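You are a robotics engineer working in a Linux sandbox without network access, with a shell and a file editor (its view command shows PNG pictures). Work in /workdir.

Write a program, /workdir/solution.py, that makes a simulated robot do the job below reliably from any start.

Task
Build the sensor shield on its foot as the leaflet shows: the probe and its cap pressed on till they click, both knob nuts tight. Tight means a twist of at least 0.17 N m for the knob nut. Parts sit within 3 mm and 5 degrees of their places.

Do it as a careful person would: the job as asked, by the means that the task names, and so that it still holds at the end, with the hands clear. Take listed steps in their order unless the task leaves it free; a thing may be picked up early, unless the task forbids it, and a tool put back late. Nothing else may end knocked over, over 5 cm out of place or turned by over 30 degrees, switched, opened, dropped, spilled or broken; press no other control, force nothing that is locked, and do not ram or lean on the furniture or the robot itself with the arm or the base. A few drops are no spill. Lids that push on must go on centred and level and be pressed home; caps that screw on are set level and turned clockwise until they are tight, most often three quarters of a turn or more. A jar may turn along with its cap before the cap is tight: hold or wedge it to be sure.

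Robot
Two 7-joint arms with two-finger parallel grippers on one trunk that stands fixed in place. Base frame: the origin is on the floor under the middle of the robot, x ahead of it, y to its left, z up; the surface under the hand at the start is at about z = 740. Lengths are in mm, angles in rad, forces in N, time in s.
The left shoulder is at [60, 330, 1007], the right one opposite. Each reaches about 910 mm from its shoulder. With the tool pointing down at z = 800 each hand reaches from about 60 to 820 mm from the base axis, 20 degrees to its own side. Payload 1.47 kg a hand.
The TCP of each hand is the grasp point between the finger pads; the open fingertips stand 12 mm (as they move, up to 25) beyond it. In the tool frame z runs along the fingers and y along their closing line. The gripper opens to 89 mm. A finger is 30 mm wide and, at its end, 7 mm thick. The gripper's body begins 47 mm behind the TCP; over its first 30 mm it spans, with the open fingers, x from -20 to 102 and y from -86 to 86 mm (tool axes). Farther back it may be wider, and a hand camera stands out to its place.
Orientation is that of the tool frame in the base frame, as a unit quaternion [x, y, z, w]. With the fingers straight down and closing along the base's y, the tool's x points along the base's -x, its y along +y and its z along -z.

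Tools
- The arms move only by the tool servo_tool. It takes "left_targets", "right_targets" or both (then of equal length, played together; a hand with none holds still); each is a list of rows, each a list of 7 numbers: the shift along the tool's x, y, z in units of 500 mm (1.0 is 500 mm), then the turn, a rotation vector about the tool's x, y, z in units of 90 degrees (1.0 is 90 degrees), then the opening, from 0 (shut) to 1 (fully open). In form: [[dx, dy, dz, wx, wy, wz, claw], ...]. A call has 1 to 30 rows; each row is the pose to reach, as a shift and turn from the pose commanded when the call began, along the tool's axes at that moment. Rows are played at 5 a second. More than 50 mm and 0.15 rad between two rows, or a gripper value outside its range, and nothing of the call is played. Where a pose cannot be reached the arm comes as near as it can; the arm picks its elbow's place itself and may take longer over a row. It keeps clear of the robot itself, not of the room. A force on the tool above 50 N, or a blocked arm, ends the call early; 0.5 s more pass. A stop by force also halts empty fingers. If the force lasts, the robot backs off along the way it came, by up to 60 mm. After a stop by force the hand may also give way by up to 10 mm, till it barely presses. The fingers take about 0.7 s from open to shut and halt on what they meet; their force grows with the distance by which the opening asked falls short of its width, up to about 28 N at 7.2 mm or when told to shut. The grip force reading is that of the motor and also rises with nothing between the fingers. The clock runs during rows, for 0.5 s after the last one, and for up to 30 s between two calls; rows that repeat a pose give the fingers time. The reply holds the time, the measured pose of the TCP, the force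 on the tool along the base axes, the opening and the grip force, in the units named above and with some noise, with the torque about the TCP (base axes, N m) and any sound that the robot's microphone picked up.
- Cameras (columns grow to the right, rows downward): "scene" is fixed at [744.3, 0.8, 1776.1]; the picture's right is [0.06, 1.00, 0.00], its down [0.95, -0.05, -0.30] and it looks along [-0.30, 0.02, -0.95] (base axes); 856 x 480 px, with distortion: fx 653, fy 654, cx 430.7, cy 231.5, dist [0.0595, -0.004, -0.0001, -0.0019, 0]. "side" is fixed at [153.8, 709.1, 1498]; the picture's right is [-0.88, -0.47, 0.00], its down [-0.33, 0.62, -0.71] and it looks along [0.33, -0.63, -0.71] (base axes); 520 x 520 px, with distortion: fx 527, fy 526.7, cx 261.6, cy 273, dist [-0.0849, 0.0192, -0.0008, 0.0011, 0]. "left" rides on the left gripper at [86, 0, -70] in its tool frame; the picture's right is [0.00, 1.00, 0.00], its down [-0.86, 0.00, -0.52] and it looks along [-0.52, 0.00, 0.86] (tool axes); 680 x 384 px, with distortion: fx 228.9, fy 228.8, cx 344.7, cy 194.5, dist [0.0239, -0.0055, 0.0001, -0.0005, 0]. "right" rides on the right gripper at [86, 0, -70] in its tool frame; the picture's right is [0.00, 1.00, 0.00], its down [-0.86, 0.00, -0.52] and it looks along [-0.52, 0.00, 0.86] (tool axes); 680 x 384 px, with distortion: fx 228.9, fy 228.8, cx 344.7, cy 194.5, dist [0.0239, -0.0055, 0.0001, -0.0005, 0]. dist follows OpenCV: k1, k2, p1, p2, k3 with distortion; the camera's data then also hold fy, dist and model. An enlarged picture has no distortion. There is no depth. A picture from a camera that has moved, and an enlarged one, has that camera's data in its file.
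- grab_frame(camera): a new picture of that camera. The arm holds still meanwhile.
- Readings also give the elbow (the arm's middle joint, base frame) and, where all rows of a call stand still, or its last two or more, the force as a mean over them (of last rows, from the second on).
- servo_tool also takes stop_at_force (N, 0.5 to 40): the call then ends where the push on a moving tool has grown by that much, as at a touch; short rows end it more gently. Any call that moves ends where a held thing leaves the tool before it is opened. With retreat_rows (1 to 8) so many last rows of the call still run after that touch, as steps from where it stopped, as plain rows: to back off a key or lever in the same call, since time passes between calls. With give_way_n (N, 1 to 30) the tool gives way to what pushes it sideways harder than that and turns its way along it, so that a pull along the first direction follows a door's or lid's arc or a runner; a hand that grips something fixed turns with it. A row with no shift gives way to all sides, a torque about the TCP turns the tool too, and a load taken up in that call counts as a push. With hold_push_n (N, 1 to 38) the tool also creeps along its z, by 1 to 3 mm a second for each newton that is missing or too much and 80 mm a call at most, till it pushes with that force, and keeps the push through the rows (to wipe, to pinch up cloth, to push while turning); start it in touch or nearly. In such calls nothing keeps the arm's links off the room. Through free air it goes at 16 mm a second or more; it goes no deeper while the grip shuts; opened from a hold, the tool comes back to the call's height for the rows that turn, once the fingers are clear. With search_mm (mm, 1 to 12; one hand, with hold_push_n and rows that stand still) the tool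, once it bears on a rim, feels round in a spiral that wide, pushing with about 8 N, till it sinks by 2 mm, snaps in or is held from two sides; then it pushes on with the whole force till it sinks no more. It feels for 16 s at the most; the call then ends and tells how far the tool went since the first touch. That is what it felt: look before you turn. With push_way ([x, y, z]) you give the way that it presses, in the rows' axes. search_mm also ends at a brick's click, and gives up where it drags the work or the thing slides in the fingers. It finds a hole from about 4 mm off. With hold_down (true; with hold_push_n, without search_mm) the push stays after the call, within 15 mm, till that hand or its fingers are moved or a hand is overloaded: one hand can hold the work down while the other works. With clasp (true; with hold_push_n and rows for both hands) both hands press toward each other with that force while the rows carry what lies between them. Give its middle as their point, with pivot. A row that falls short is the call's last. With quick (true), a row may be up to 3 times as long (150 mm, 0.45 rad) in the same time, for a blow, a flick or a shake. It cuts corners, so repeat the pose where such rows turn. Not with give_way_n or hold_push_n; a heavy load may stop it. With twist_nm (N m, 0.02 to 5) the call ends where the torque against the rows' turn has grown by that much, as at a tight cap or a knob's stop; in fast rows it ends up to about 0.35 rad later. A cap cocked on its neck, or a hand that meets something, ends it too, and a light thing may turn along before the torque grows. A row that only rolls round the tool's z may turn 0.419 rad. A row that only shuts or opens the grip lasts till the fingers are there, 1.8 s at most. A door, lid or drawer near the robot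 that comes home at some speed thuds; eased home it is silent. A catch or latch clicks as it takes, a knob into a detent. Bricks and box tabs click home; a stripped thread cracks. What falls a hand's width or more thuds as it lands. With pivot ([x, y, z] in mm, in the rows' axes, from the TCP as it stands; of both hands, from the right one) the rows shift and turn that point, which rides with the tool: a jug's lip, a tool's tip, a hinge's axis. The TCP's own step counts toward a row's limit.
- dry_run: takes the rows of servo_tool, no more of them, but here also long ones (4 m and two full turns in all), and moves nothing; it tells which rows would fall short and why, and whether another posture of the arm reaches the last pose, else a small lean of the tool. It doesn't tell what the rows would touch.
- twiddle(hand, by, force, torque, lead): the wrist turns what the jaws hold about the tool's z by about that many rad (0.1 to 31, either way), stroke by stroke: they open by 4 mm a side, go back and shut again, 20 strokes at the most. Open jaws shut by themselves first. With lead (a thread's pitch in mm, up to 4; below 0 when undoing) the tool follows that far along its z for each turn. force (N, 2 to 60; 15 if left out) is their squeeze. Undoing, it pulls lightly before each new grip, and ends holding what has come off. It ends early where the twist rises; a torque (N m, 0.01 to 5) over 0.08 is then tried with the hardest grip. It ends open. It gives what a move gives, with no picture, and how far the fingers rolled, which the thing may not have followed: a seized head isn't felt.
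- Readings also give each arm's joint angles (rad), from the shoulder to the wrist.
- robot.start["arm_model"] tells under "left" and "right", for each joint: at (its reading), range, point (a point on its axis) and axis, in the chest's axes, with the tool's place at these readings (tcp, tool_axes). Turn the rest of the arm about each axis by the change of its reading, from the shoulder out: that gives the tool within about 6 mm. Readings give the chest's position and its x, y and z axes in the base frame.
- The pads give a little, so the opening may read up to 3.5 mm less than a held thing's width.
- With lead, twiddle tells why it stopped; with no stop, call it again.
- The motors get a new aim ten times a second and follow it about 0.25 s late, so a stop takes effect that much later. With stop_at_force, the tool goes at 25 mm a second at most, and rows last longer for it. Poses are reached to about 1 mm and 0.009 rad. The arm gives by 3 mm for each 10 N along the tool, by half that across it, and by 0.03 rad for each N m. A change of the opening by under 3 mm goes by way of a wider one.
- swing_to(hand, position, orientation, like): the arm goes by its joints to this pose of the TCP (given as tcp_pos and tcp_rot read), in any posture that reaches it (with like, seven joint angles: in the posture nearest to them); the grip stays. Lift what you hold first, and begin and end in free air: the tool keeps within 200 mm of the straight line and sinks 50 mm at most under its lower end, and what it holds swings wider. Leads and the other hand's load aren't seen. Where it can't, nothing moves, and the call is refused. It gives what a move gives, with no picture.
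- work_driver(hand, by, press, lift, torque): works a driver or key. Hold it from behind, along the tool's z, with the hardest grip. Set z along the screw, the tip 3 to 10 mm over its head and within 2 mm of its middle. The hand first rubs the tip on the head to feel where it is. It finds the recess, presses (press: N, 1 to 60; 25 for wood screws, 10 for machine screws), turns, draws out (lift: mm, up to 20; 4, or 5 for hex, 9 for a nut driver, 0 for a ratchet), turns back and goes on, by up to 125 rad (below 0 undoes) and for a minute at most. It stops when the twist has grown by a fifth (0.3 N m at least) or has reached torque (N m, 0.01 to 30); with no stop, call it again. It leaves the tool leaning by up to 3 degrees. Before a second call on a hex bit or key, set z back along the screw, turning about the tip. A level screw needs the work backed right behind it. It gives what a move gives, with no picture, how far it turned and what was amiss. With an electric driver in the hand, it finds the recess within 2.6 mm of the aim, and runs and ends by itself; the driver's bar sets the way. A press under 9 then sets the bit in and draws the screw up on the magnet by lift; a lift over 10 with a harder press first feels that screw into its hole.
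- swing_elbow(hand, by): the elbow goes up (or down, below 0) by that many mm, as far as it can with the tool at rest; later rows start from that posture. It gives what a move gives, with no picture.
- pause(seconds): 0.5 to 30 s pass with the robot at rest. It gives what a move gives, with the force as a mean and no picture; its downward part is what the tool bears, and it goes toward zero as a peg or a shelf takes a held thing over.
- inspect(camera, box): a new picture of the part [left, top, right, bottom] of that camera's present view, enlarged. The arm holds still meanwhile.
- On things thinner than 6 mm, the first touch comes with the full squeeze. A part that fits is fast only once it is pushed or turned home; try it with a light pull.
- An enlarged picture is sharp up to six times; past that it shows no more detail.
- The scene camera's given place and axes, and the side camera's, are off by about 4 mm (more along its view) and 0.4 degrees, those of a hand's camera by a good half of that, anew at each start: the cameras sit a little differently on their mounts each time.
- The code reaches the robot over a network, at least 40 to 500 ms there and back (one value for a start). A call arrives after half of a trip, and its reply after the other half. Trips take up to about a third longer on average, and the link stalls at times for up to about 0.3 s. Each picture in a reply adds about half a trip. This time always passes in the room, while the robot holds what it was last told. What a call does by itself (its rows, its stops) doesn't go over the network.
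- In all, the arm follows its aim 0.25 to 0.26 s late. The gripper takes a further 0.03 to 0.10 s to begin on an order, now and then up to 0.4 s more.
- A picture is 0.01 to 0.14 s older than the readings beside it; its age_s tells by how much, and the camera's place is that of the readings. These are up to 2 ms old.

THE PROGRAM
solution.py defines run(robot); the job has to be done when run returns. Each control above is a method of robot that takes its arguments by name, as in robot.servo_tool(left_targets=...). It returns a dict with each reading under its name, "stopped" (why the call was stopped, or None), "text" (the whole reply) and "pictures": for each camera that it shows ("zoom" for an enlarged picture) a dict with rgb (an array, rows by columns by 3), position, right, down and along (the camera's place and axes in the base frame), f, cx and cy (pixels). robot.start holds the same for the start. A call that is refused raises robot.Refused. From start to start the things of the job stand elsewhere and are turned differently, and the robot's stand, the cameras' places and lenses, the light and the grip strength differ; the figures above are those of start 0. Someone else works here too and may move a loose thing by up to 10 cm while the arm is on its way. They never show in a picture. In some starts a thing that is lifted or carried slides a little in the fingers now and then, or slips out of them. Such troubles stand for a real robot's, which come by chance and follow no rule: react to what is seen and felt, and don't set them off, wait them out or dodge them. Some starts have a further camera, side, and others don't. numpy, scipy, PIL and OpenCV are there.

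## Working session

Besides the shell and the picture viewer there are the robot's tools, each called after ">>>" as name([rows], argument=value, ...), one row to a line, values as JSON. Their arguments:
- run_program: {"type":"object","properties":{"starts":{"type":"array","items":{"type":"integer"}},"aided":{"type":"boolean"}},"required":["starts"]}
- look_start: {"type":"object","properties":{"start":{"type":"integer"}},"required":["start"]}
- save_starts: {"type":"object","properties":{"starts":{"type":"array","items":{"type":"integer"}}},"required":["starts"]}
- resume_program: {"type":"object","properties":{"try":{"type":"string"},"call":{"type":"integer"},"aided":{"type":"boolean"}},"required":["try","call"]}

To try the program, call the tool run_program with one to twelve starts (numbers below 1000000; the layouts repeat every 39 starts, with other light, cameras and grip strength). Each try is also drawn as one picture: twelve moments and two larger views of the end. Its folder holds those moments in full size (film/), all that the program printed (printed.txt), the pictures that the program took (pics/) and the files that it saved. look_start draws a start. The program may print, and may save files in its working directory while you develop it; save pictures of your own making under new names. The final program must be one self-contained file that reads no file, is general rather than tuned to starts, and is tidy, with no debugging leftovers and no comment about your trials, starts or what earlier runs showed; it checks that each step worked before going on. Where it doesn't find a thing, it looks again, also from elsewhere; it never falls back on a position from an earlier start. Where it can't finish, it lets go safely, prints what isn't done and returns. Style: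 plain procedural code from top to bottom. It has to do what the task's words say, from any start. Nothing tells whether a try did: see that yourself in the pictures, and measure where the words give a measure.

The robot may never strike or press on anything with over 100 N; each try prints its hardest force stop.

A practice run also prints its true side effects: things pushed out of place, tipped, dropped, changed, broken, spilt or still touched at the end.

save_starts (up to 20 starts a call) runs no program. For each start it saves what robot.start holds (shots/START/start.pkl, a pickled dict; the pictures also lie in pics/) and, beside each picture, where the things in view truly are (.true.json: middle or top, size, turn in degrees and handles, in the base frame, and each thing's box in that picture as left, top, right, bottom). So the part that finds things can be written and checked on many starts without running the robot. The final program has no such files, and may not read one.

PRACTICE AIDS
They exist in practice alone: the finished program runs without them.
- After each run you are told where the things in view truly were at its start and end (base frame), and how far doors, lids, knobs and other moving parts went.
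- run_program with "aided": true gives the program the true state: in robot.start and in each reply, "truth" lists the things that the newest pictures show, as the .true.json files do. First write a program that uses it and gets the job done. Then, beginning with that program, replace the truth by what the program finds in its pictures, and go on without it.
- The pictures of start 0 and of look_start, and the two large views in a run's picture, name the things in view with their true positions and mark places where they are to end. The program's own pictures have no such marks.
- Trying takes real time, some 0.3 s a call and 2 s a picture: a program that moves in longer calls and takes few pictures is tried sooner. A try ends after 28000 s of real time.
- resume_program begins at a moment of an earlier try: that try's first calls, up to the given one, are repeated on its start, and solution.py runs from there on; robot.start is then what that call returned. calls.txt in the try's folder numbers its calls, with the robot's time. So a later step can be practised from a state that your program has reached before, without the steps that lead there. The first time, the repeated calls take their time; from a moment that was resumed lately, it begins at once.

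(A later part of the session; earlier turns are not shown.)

View /workdir/runs/018_start17/film.png

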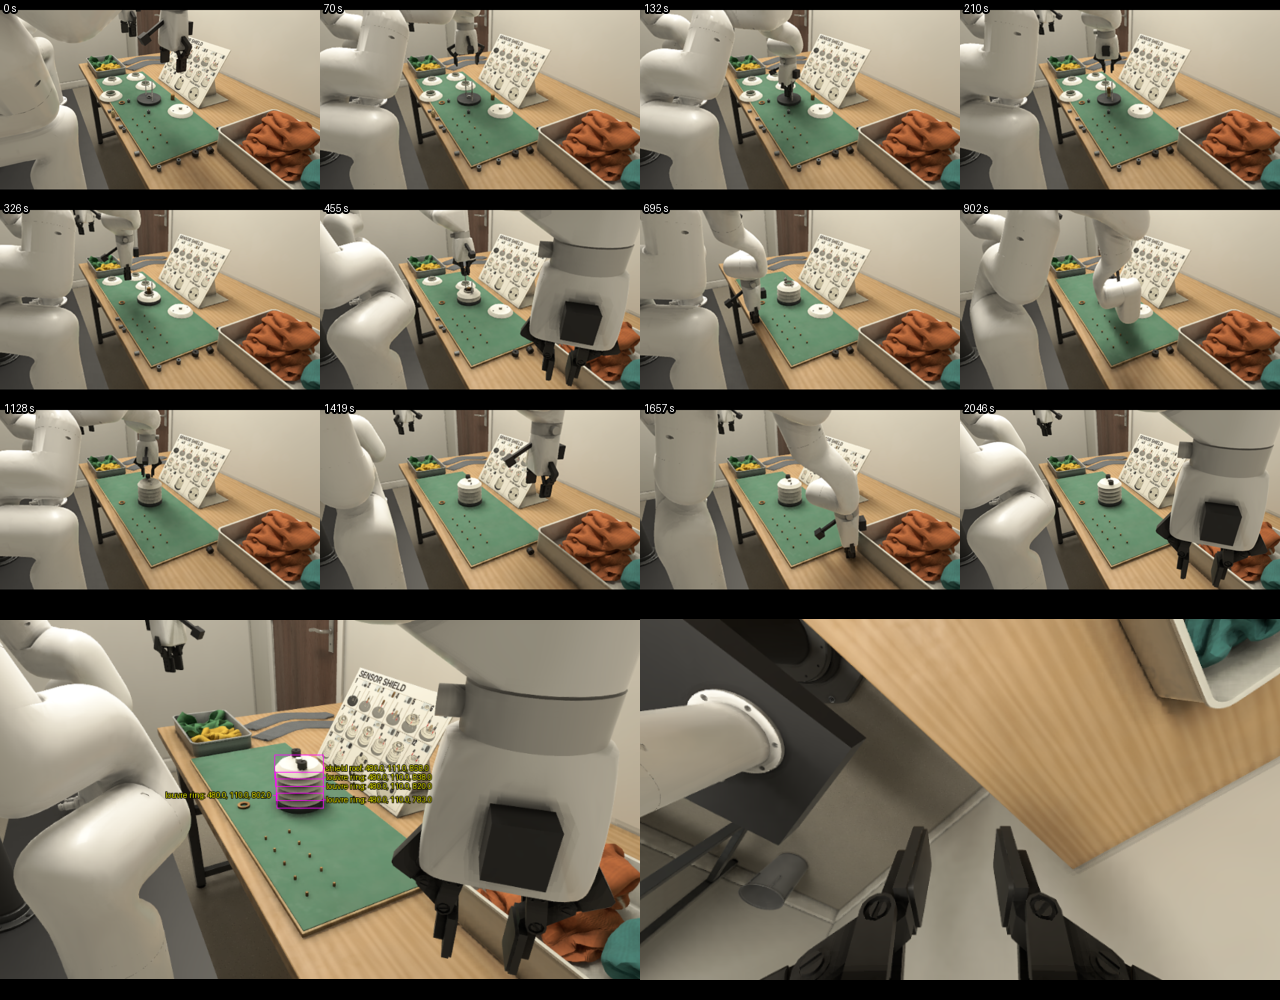

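```bash
cd /workdir; for s in 18 10 1 16 17 37; do echo == $s; grep -h '^tighten\|^RECHECK\|^HARDER\|^come_over\|heard.*crack' runs/018_start$s/o.txt | sed 's/tighten t[0-9]* c[0-9]* v[0-9]* //; s/\(\.[0-9][0-9]\)[0-9]*/\1/g; s/come_over t[0-9]* c[0-9]* v[0-9]*/>>/; s/, /,/g' | grep -v '^RECHECK' | tr -s ' ' | tr '\n' '|' | fold -w 230; echo; done; grep -A200 'checkpoint 17 ' runs/018_start18/o.txt | grep shift_foot | cut -c1-100
```

```text
== 18
0.98 T [0.06,0.1,-0.02] F [0.4,-0.3,1.3] [654.15 35.77 887.77]|0.09 T [-0.08,-0.01,-0.14] F [1.6,1.3,0.3] [654.25 36.07 887.67]|0.90 T [0.01,0.06,-0.1] F [1.0,-0.1,0.2] [619.46 -30.61 890.42]|0.03 T [0.0,0.02,-0.19] F [0.2,0.5,0.4
] [619.46 -30.71 890.32]|>> right -2|0.22 T [-0.02,0.01,-0.18] F [-0.1,-0.8,0.5] [655.08 36.57 889.67]|>> right -1|None T [0.01,0.04,-0.03] F [5.0,-0.1,10.1] [622.47 -28.54 884.99]|>> left -2|0.18 T [0.11,-0.05,-0.16] F [0.1,0.5,0
.4] [574.51 31.83 889.56]|>> left -1|0.70 T [-0.03,0.02,-0.14] F [1.2,0.1,0.1] [543.5 -34.41 885.9 ]|>> left -2|0.30 T [0.04,-0.01,-0.21] F [1.4,-1.4,1.3] [575.52 31.74 888.57]|>> left -2|0.34 T [0.03,-0.01,-0.24] F [0.5,1.4,-0.8]
 [576.8 31.96 888.38]|HARDER 0.32 0.34|>> left -2|0.40 T [0.15,-0.01,-0.16] F [0.6,0.1,0.1] [576.73 32.03 887.96]|HARDER 0.38 0.40|>> left -2|None T [-0.18,0.14,0.15] F [-2.6,2.6,10.7] [578.98 32.56 885.15]|HARDER 0.45 None|>> lef
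t -2|None T [0.03,0.23,0.1] F [-4.9,4.6,10.8] [579.44 33.14 885.43]|HARDER 0.55 None|>> left -2|None T [0.07,0.21,0.14] F [-2.7,3.6,11.8] [579.93 33.32 885.3 ]|HARDER 0.7 None|
== 10
0.96 T [0.03,-0.01,-0.1] F [1.1,0.5,0.0] [629.77 57.43 891.11]|0.04 T [-0.04,-0.06,-0.09] F [-0.6,0.3,-0.3] [629.77 57.43 891.01]|0.87 T [-0.16,0.09,-0.18] F [0.6,1.2,0.9] [630.91 -17. 889.42]|0.04 T [0.03,0.1,-0.14] F [0.2,0.1,-0
.1] [630.91 -17.1 889.42]|>> left -2|0.54 T [-0.02,-0.02,-0.12] F [-0.9,2.3,1.5] [627.95 54.18 887.74]|>> left -1|0.32 T [-0.01,0.05,-0.12] F [-0.2,1.8,1.3] [630.2 -17.95 889.81]|>> left -2|0.55 T [-0.06,-0.05,-0.14] F [0.1,1.3,-0
.1] [629.53 56.05 888.23]|>> left -1|0.35 T [-0.09,0.0,-0.17] F [2.0,-0.2,-0.1] [629.98 -18.23 887.91]|>> left -2|0.56 T [-0.07,-0.01,-0.17] F [-0.5,0.4,0.5] [629.36 55.07 887.69]|>> left -1|0.35 T [0.0,0.13,-0.16] F [0.7,-0.3,-0.
5] [629.7 -18.3 888.84]|>> left -2|0.57 T [0.17,0.01,-0.19] F [2.6,-0.4,0.3] [629.35 55.19 887.44]|>> left -1|0.36 T [-0.01,0.1,-0.21] F [0.8,-0.5,-0.4] [630.05 -18.65 888.43]|>> left -2|0.58 T [-0.01,0.09,-0.13] F [-0.9,0.8,1.0] 
[629.92 55.18 887.97]|>> left -1|0.37 T [-0.04,-0.01,-0.17] F [0.1,-0.3,0.2] [630.39 -18.86 888.44]|>> left -2|0.60 T [-0.16,-0.13,-0.17] F [-0.1,0.3,-0.6] [629.56 54.1 886.95]|>> left -1|0.38 T [0.05,0.02,-0.15] F [0.3,0.5,0.2] [
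630.58 -18.81 889.79]|>> left -2|0.61 T [-0.05,0.06,-0.13] F [1.4,-1.7,0.5] [630.46 55.25 887.34]|>> left -1|0.40 T [-0.08,-0.01,-0.18] F [-0.7,0.6,1.6] [629.67 -19.13 888.22]|>> left -2|0.64 T [-0.05,0.04,-0.18] F [1.8,0.5,0.2] [
630.26 55.02 886.68]|>> left -1|0.39 T [-0.07,-0.18,-0.13] F [-1.3,2.1,0.3] [629.98 -18.75 888.62]|>> left -2|0.65 T [-0.14,0.02,-0.08] F [1.2,-0.5,0.8] [631.06 55.25 886.03]|>> left -1|0.41 T [0.03,0.02,-0.09] F [1.5,0.1,1.0] [63
0.72 -16.99 888.29]|>> left -1|0.41 T [-0.05,0.01,-0.17] F [-1.0,0.7,1.8] [629.8 -19.52 888.17]|>> left -2|0.67 T [0.18,0.06,-0.22] F [0.1,0.1,1.3] [631.77 54.97 887.75]|>> left -2|0.71 T [-0.06,-0.08,-0.22] F [0.6,-0.2,0.2] [631.
91 54.48 885.46]|HARDER 0.32 0.71|>> left -2|0.86 T [0.16,0.03,-0.17] F [1.6,-0.5,0.0] [632.3 55.15 886.29]|HARDER 0.38 0.86|>> left -2|None T [-0.02,0.08,0.02] F [-4.7,1.2,12.6] [634.04 56.09 884.98]|HARDER 0.45 None|>> left -2|N
one T [-0.01,0.0,0.12] F [-5.9,4.5,11.7] [632.78 56.27 884.83]|HARDER 0.55 None|>> left -2|None T [0.09,0.22,0.12] F [-5.6,3.0,12.5] [633.96 56.88 884.75]|HARDER 0.7 None|
== 1
0.66 T [0.03,0.03,-0.14] F [-0.2,-0.2,-0.2] [579.78 156.15 892.51]|0.03 T [0.02,0.0,-0.16] F [-0.5,1.0,0.1] [579.68 156.35 892.31]|0.83 T [0.2,0.03,-0.15] F [0.5,-1.2,-0.4] [578.74 81.13 890.2 ]|0.03 T [-0.08,-0.04,-0.09] F [0.2,0
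.4,1.0] [578.74 81.03 890.2 ]|>> left -2|0.03 T [-0.06,0.04,-0.12] F [-1.0,0.5,1.6] [580.31 154.63 891.15]|>> left -1|0.06 T [-0.01,0.05,-0.13] F [-0.1,0.1,0.0] [576.74 82.22 891.83]|>> left -2|0.03 T [-0.04,-0.07,-0.19] F [0.1,-0
.1,0.2] [580.66 155.61 892.13]|>> left -2|0.05 T [-0.01,0.06,-0.13] F [1.0,-0.4,1.0] [580.15 154.67 890.86]|HARDER 0.32 0.05|>> left -2|0.16 T [0.08,0.04,-0.16] F [-0.4,0.4,0.7] [580.46 155.35 890.16]|HARDER 0.38 0.16|>> left -2|0
.28 T [0.06,0.03,-0.2] F [-0.5,0.5,-0.2] [580.86 154.26 890.58]|HARDER 0.45 0.28|>> left -2|None T [-0.05,0.07,0.08] F [-4.4,4.6,12.8] [582.62 156.93 885.19]|HARDER 0.55 None|>> left -2|None T [0.06,0.22,0.05] F [-6.6,3.9,12.5] [5
82.88 157.17 884.96]|HARDER 0.7 None|
== 16
0.96 T [0.07,-0.02,-0.09] F [0.2,-0.6,-0.5] [480.48 207.18 889.61]|0.05 T [0.03,0.04,-0.14] F [-0.3,0.3,0.8] [480.58 207.28 889.51]|0.99 T [-0.03,0.04,-0.1] F [-0.8,-0.4,-0.3] [480.07 133.05 890.99]|0.04 T [-0.08,-0.04,-0.07] F [0
.7,0.8,0.5] [480.17 133.05 890.89]|>> right -2|0.21 T [0.0,-0.04,-0.17] F [-0.9,1.2,-0.3] [479.95 209.34 890.23]|>> right -1|0.78 T [0.04,0.04,-0.17] F [-0.4,0.4,0.1] [480.18 136.24 886.49]|>> right -2|0.23 T [-0.06,-0.1,-0.22] F 
[1.4,0.9,-0.3] [480.61 209.93 890.08]|>> right -1|0.03 T [0.02,0.1,-0.18] F [0.5,0.9,0.4] [478.54 134.65 890.44]|>> left -1|0.03 T [-0.02,-0.08,-0.15] F [0.1,0.0,0.7] [478.93 134.28 890.6 ]|>> left -2|0.25 T [-0.02,-0.16,-0.07] F 
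[0.1,0.5,0.4] [479.14 207.29 889.4 ]|>> left -2|0.31 T [-0.02,-0.07,-0.1] F [-0.3,0.2,0.0] [479.84 207.74 890.48]|HARDER 0.32 0.31|>> left -2|0.42 T [0.09,0.07,-0.12] F [-0.2,0.6,1.1] [479.63 207.89 889.42]|HARDER 0.38 0.42|>> lef
t -2|0.56 T [-0.04,0.04,-0.11] F [1.1,0.3,-0.9] [479.71 208.68 888.45]|HARDER 0.45 0.56|>> left -2|None T [0.03,0.09,0.06] F [-5.3,2.5,10.4] [481.19 209.62 885.08]|HARDER 0.55 None|>> left -2|None T [-0.19,0.15,0.14] F [-3.6,0.5,1
0.9] [482.07 210.04 884.42]|HARDER 0.7 None|
== 17
0.70 T [0.03,0.04,-0.08] F [0.9,0.7,0.5] [487.42 144.29 892.63]|0.03 T [0.03,0.08,-0.15] F [-0.6,-0.9,2.1] [487.42 144.39 892.63]|0.97 T [0.03,-0.07,-0.05] F [-1.4,-1.6,1.3] [470.59 70.55 892.13]|0.04 T [-0.02,-0.05,-0.1] F [-0.9,
-0.1,1.0] [470.59 70.55 892.13]|>> right -2|0.02 T [-0.07,-0.09,-0.13] F [-1.2,-0.3,0.3] [487.28 144.48 890.8 ]|>> left -1|0.15 T [0.01,0.01,-0.15] F [0.3,-0.9,0.7] [470.6 72.34 890.54]|>> left -2|0.04 T [0.1,-0.04,-0.17] F [-0.4,
-0.1,-0.1] [486.56 145.1 892.34]|>> left -2|0.22 T [-0.12,-0.11,-0.15] F [1.4,-0.9,0.3] [486.21 146.01 891.37]|HARDER 0.32 0.22|>> left -2|0.25 T [0.14,0.02,-0.2] F [-0.1,0.3,0.2] [485.15 143.84 889.91]|HARDER 0.38 0.25|>> left -2
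|0.35 T [0.02,0.06,-0.32] F [0.7,0.1,-0.5] [485.63 144.33 889.37]|HARDER 0.45 0.35|>> left -2|None T [-0.02,-0.03,0.04] F [-3.1,2.0,11.3] [489.29 146.73 885.08]|HARDER 0.55 None|>> left -2|None T [0.07,0.2,0.09] F [-2.6,4.5,12.8] 
[489.08 147.14 885.13]|HARDER 0.7 None|
== 37
0.89 T [0.09,0.02,-0.15] F [1.0,0.2,0.4] [630.46 208.39 891.69]|0.04 T [-0.09,-0.06,-0.15] F [-0.2,1.7,-0.2] [630.56 208.39 891.59]|
shift_foot t913 c655 v125  [ 0.04 -0.12] -0.17 -> [635.98   2.  ] 61.4
shift_foot t1082 c673 v126  [0.57 1.57] 0.00 -> [636.55   3.58] 61.4
shift_foot t1187 c735 v135  [-0.22  0.53] -1.01 -> [636.33   4.11] 60.4
shift_foot t1346 c753 v136  [ 1.4  -2.64] 0.00 -> [637.72   1.47] 60.4
shift_foot t1351 c758 v138  [-1.38  2.4 ] 0.30 -> [636.35   3.87] 60.7
shift_foot t1369 c773 v139  [0.1  0.15] -0.00 -> [636.44   4.03] 60.7
shift_foot t1409 c794 v143  [-77.86  -4.66] 6.00 -> [558.59  -0.63] 66.7
shift_foot t1409 c794 v143  [ 0.19 -1.  ] -2.21 -> [558.78  -1.63] 64.5
shift_foot t1418 c796 v144  [0.14 0.02] -0.00 -> [558.92  -1.61] 64.5
shift_foot t1446 c814 v145  [0.12 0.75] 0.38 -> [559.05  -0.86] 64.9
shift_foot t1462 c824 v146  [ 0.12 -0.68] -0.05 -> [559.17  -1.55] 64.8
shift_foot t1475 c834 v147  [0.71 0.62] -0.96 -> [559.89  -0.93] 63.9
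shift_foot t1487 c843 v148  [0.12 0.06] -0.17 -> [560.01  -0.87] 63.7
shift_foot t1502 c855 v149  [0.85 0.56] -0.78 -> [560.86  -0.31] 62.9
shift_foot t1527 c871 v150  [0.19 0.06] -0.04 -> [561.05  -0.25] 62.9
shift_foot t1547 c882 v151  [1.   0.68] -1.68 -> [562.05   0.44] 61.2
```

```bash
cd /workdir; grep -A42 'checkpoint 13 ' runs/018_start2/o.txt | cut -c1-200 | grep -v ^settle | head -40; grep -B22 'checkpoint 14 ' runs/018_start2/o.txt | cut -c1-200 | head -3
```

```text
do_step t645 c439 v97 checkpoint 13 built 14 real 902

look_closely t652 c443 v98 ring [485.8 334.3 763. ] 0.46 -> ring [485.2 334.6 763. ] 0.51 n7
line_up t652 c443 v98 left ring [485.2 334.6 763. ] 0.51 way [90.  0.  0. 10.] -> thread yaw 84 tilt 0 cost 2.6
seen_in_hand t660 c448 v99  d [-0.6 -0.1 -0. ] rot [-0.  -0.  -0.3] score 0.47 offset [ 0.06 -0.79  1.38]
pick_up t661 c449 v99 w 49.9 held [-0.8 -0.1 39.2]
shift_foot t664 c452 v100  [-0.4  -0.56] 0.04 -> [586.38   2.56] 84.0
seen_in_hand t667 c454 v101  d [ 0.  -0.   0.2] rot [ 0.   0.  -0.2] score 0.36 offset [ 0.18 -0.84  0.91]
peck t677 c464 v101 off [-0.4  0.1 19.6] F [-0.6, -0.3, -1.1] w 49.9
thread_on t679 c465 v101 off [-0.7  0.1  0.1] F [-0.2, 0.1, -0.3] w 49.9
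sits_right t681 c468 v102 True
do_step t681 c468 v102 checkpoint 14 built 15 real 935

look_closely t691 c472 v103 spacer [ 736.9 -286.5  748. ] 0.61 -> spacer [ 735.  -287.6  748. ] 0.64 n6
look_closely t699 c476 v104 spacer [ 735.  -287.6  748. ] 0.64 -> spacer [ 734.  -287.9  748. ] 0.53 n6
line_up t699 c476 v104 right spacer [ 734.  -287.9  748. ] 0.53 way [165   0  -8   5] -> thread yaw 165 tilt 0 cost 6.3
seen_in_hand t706 c480 v105  d [-0.3 -0.  -0. ] rot [ 0. -0.  0.] score 0.70 offset [-0.08 -1.3   1.39]
pick_up t707 c481 v105 w 13.3 held [-8.1 -0.  33.3]
shift_foot t712 c485 v106  [ 0.5  -0.75] -0.01 -> [586.88   1.81] 84.0
seen_in_hand t714 c487 v107  d [-0.  0. -0.] rot [-0.  0.  0.] score 0.69 offset [ 0.38 -1.2   1.22]
peck t720 c491 v107 off [ 0.   0.4 18. ] F [-0.7, 0.4, 0.3] w 13.3
thread_on t721 c492 v107 off [-0.5  0.   2.5] F [-0.7, 0.4, 1.0] w 13.2
sits_right t723 c495 v108 True
do_step t723 c495 v108 checkpoint 15 built 16 real 994

look_closely t728 c499 v109 spacerL-6 [ 746.3 -263.7  747. ] 0.52 -> spacerL174 [ 746.7 -263.5  747. ] 0.54 n5
look_closely t738 c503 v110 spacerL174 [ 746.7 -263.5  747. ] 0.54 -> spacerL-6 [ 746.2 -263.1  747. ] 0.41 n5
look_closely t747 c507 v111 spacerL-6 [ 746.2 -263.1  747. ] 0.41 -> spacerL-6 [ 746.7 -263.6  747. ] 0.54 n5
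line_up t747 c507 v111 right spacerL-6 [ 746.7 -263.6  747. ] 0.54 way [174.   0.  -4.  10.] -> thread yaw 150 tilt 90 cost 2.6
seen_in_hand t752 c511 v112  d [-2.5 -0.1 -0.1] rot [-0. -0.  0.] score 0.49 offset [ 0.28 -1.11  1.45]
pick_up t753 c512 v112 w 13.9 held [-14.8  -0.1  19.6]
shift_foot t759 c515 v113  [-0.09  0.59] -0.04 -> [586.79   2.4 ] 83.9
   !! swing_to was refused: it found no way there; nothing moved
seen_in_hand t772 c524 v114  d [-2.4  0.  -0. ] rot [-0.  -1.2  0. ] score 0.57 offset [ 0.52 -0.65  0.64]
 TROUBLE in peck [772.1, 524] the spacer has shifted too far in the fingers
seen_in_hand t625 c424 v94  d [0. 0. 0.] rot [-0.  0. -0.] score 0.00 offset [ 0.39 -1.01  1.31]
pick_up t626 c425 v94 w 13.3 held [ 4.5  0.  21.5]
shift_foot t634 c429 v95  [0.28 0.59] 0.05 -> [586.79   3.12] 83.9
```

```bash
cd /workdir; grep -B62 'ring does not go over' runs/018_start16/o.txt | cut -c1-170 | grep -v ^settle | head -64
```

```text
pick_up t562 c390 v84 w 13.0 held [-3.8 -0.2 22.9]
shift_foot t568 c393 v85  [-0.06 -0.03] 0.01 -> [479.36 169.38] 90.0
seen_in_hand t571 c397 v86  d [-0.5  0.1  0.1] rot [-0. -0.  0.] score 0.51 offset [-0.9  -0.66  0.42]
peck t575 c399 v86 off [-0.1 -0.  35.4] F [0.2, -0.1, 0.1] w 13.0
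thread_on t577 c400 v86 off [-0.4 -1.3 11.8] F [0.6, -0.1, 0.4] w 13.0
sits_right t579 c403 v87 True
do_step t579 c403 v87 checkpoint 12 built 13 real 804

look_closely t585 c407 v88 spacer [ 289.3 -102.9  748. ] 0.40 -> spacer [ 289.2 -102.8  748. ] 0.52 n7
line_up t585 c407 v88 left spacer [ 289.2 -102.8  748. ] 0.52 way [  0   0 -11  10] -> thread yaw 75 tilt 0 cost 3.2
seen_in_hand t592 c412 v89  d [-0.6 -0.2 -0. ] rot [-0.  0. -0.] score 0.63 offset [-0.73 -0.98  1.28]
pick_up t593 c413 v89 w 13.9 held [-12.2  -0.2  28.8]
shift_foot t599 c417 v90  [-0.03  0.16] 0.05 -> [479.33 169.54] 90.0
seen_in_hand t600 c419 v91  d [-0.  -0.1 -0. ] rot [ 0.  0. -0.] score 0.66 offset [-0.61 -0.4   0.81]
peck t606 c423 v91 off [ 0.5  0.2 37.2] F [1.2, 1.5, 1.3] w 13.9
thread_on t609 c424 v91 off [ 0.   0.1 -0.4] F [0.1, 4.6, 3.8] w 13.9
sits_right t612 c427 v92 True
do_step t612 c427 v92 checkpoint 13 built 14 real 859

look_closely t616 c431 v93 ring [384.  483.8 763. ] 0.47 -> ring [383.8 484.3 763. ] 0.50 n6
line_up t616 c431 v93 left ring [383.8 484.3 763. ] 0.50 way [90.  0.  0. 10.] -> thread yaw 90 tilt 0 cost 2.6
seen_in_hand t622 c435 v94  d [-0.6 -0.2 -0. ] rot [-0.  -0.   0.4] score 0.54 offset [-0.96 -0.61  0.52]
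pick_up t623 c436 v94 w 50.1 held [-0.4 -0.2 38.3]
shift_foot t626 c439 v95  [-0.03 -0.16] 0.05 -> [479.3  169.38] 90.1
seen_in_hand t629 c441 v96  d [0.  0.  0.7] rot [ 0.   0.  -0.1] score 0.39 offset [-0.91 -0.38  1.07]
   > lower<peck<thread_on [635.6, 447] [479.3 168.7 895.1] F [-1.4, -0.5, 0.3] T [-0.01, 0.01, -0.01] w 49.8 row 8: FORCE {}
shift_foot t639 c451 v97  [0.12 0.25] -0.01 -> [479.42 169.63] 90.1
seen_in_hand t641 c453 v98  d [0.  0.1 0.2] rot [ 0.   0.  -2.5] score 0.29 offset [-0.92 -0.6   0.65]
   > lower<peck<thread_on [644.2, 455] [480.1 169.1 894.8] F [-0.5, -0.4, 0.0] T [-0.01, -0.01, 0.02] w 49.1 row 9: FORCE {}
shift_foot t647 c459 v99  [0.06 0.03] -0.10 -> [479.49 169.66] 90.0
seen_in_hand t649 c461 v100  d [-0.   0.2 -0. ] rot [ 0.   0.  -1.1] score 0.27 offset [-1.29 -0.54  0.77]
   > lower<peck<thread_on [656.9, 468] [480.2 170.3 895.2] F [-0.2, 0.5, -0.2] T [-0.02, -0.01, -0.03] w 49.1 row 9: FORCE {}
shift_foot t660 c472 v101  [-0.03 -0.03] 0.05 -> [479.46 169.62] 90.0
seen_in_hand t662 c474 v102  d [-0.   0.1 -0.2] rot [ 0.   0.  -4.9] score 0.28 offset [-0.67 -0.91  1.1 ]
   > lower<peck<thread_on [667.8, 479] [479.7 167.8 895.4] F [0.2, 0.8, 1.1] T [-0.04, 0.01, -0.02] w 49.1 row 7: FORCE {}
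shift_foot t672 c484 v103  [ 0.12 -0.43] 0.00 -> [479.58 169.19] 90.0
seen_in_hand t675 c488 v104  d [-0.   0.  -0.1] rot [-0.   0.   1.3] score 0.30 offset [-0.77 -0.43  0.98]
   > lower<peck<thread_on [685.1, 498] [479.2 168.6 895. ] F [0.2, 0.7, 0.3] T [0.01, 0.02, 0.02] w 49.1 row 8: FORCE {}
shift_foot t690 c503 v105  [-0.09  0.25] 0.05 -> [479.49 169.44] 90.0
seen_in_hand t694 c507 v106  d [-0.  0. -0.] rot [ 0.  -0.  -0.2] score 0.31 offset [-1.06 -0.53  0.68]
   > lower<peck<thread_on [702.1, 515] [481.5 169.3 894.5] F [-0.1, 0.7, 0.9] T [0.02, 0.0, -0.02] w 49.1 row 8: FORCE {}
shift_foot t706 c520 v107  [ 0.22 -0.19] -0.05 -> [479.7  169.26] 90.0
seen_in_hand t709 c524 v108  d [ 0.  -0.   0.1] rot [ 0.  -0.  -2.2] score 0.33 offset [-1.19 -0.5   0.83]
   > lower<peck<thread_on [719.7, 534] [480.  171.  892.7] F [-1.3, 0.0, 0.1] T [0.0, 0.03, 0.04] w 49.1 row 9: FORCE {}
shift_foot t724 c539 v109  [0.06 0.03] -0.00 -> [479.76 169.29] 90.0
seen_in_hand t727 c543 v110  d [ 0.  -0.4  0.5] rot [-0.   0.   0.6] score 0.38 offset [-1.11 -0.53  0.72]
   > lower<peck<thread_on [731.5, 546] [479.8 167.1 894.9] F [-0.9, -0.4, 1.6] T [-0.02, 0.05, -0.04] w 49.1 row 8: FORCE {}
shift_foot t735 c551 v111  [-0.12  0.15] 0.00 -> [479.64 169.44] 90.0
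 TROUBLE in peck [738.8, 554] the ring does not go over the rod
 TROUBLE in thread_on [738.8, 554] the ring does not go over the rod
```

```bash
cd /workdir; ls; wc -l dev/*.py
```

```text
dev
m.png
pics
runs
shots
solution.py
start0
    26 dev/col.py
   112 dev/dbg.py
     7 dev/ed.py
    31 dev/geo.py
    54 dev/lib0.py
    28 dev/lib1.py
    22 dev/m1.py
    21 dev/m2.py
    65 dev/m3.py
    14 dev/mont.py
    33 dev/off.py
   239 dev/p1_base.py
   384 dev/p2_see.py
   293 dev/p3_map.py
   250 dev/p4_plan.py
   549 dev/p5_work.py
     1 dev/res.py
    12 dev/t1.py
    10 dev/t2.py
    20 dev/t3.py
    13 dev/t4.py
    22 dev/t5.py
    13 dev/t6.py
    10 dev/t7.py
    14 dev/t8.py
    16 dev/t9.py
    13 dev/t_cal.py
    21 dev/t_find.py
     9 dev/t_ik.py
    21 dev/t_plan.py
     8 dev/vm.py
    59 dev/x1.py
    35 dev/x2.py
     5 dev/x3.py
    27 dev/x4.py
    28 dev/xh.py
  2485 total
```

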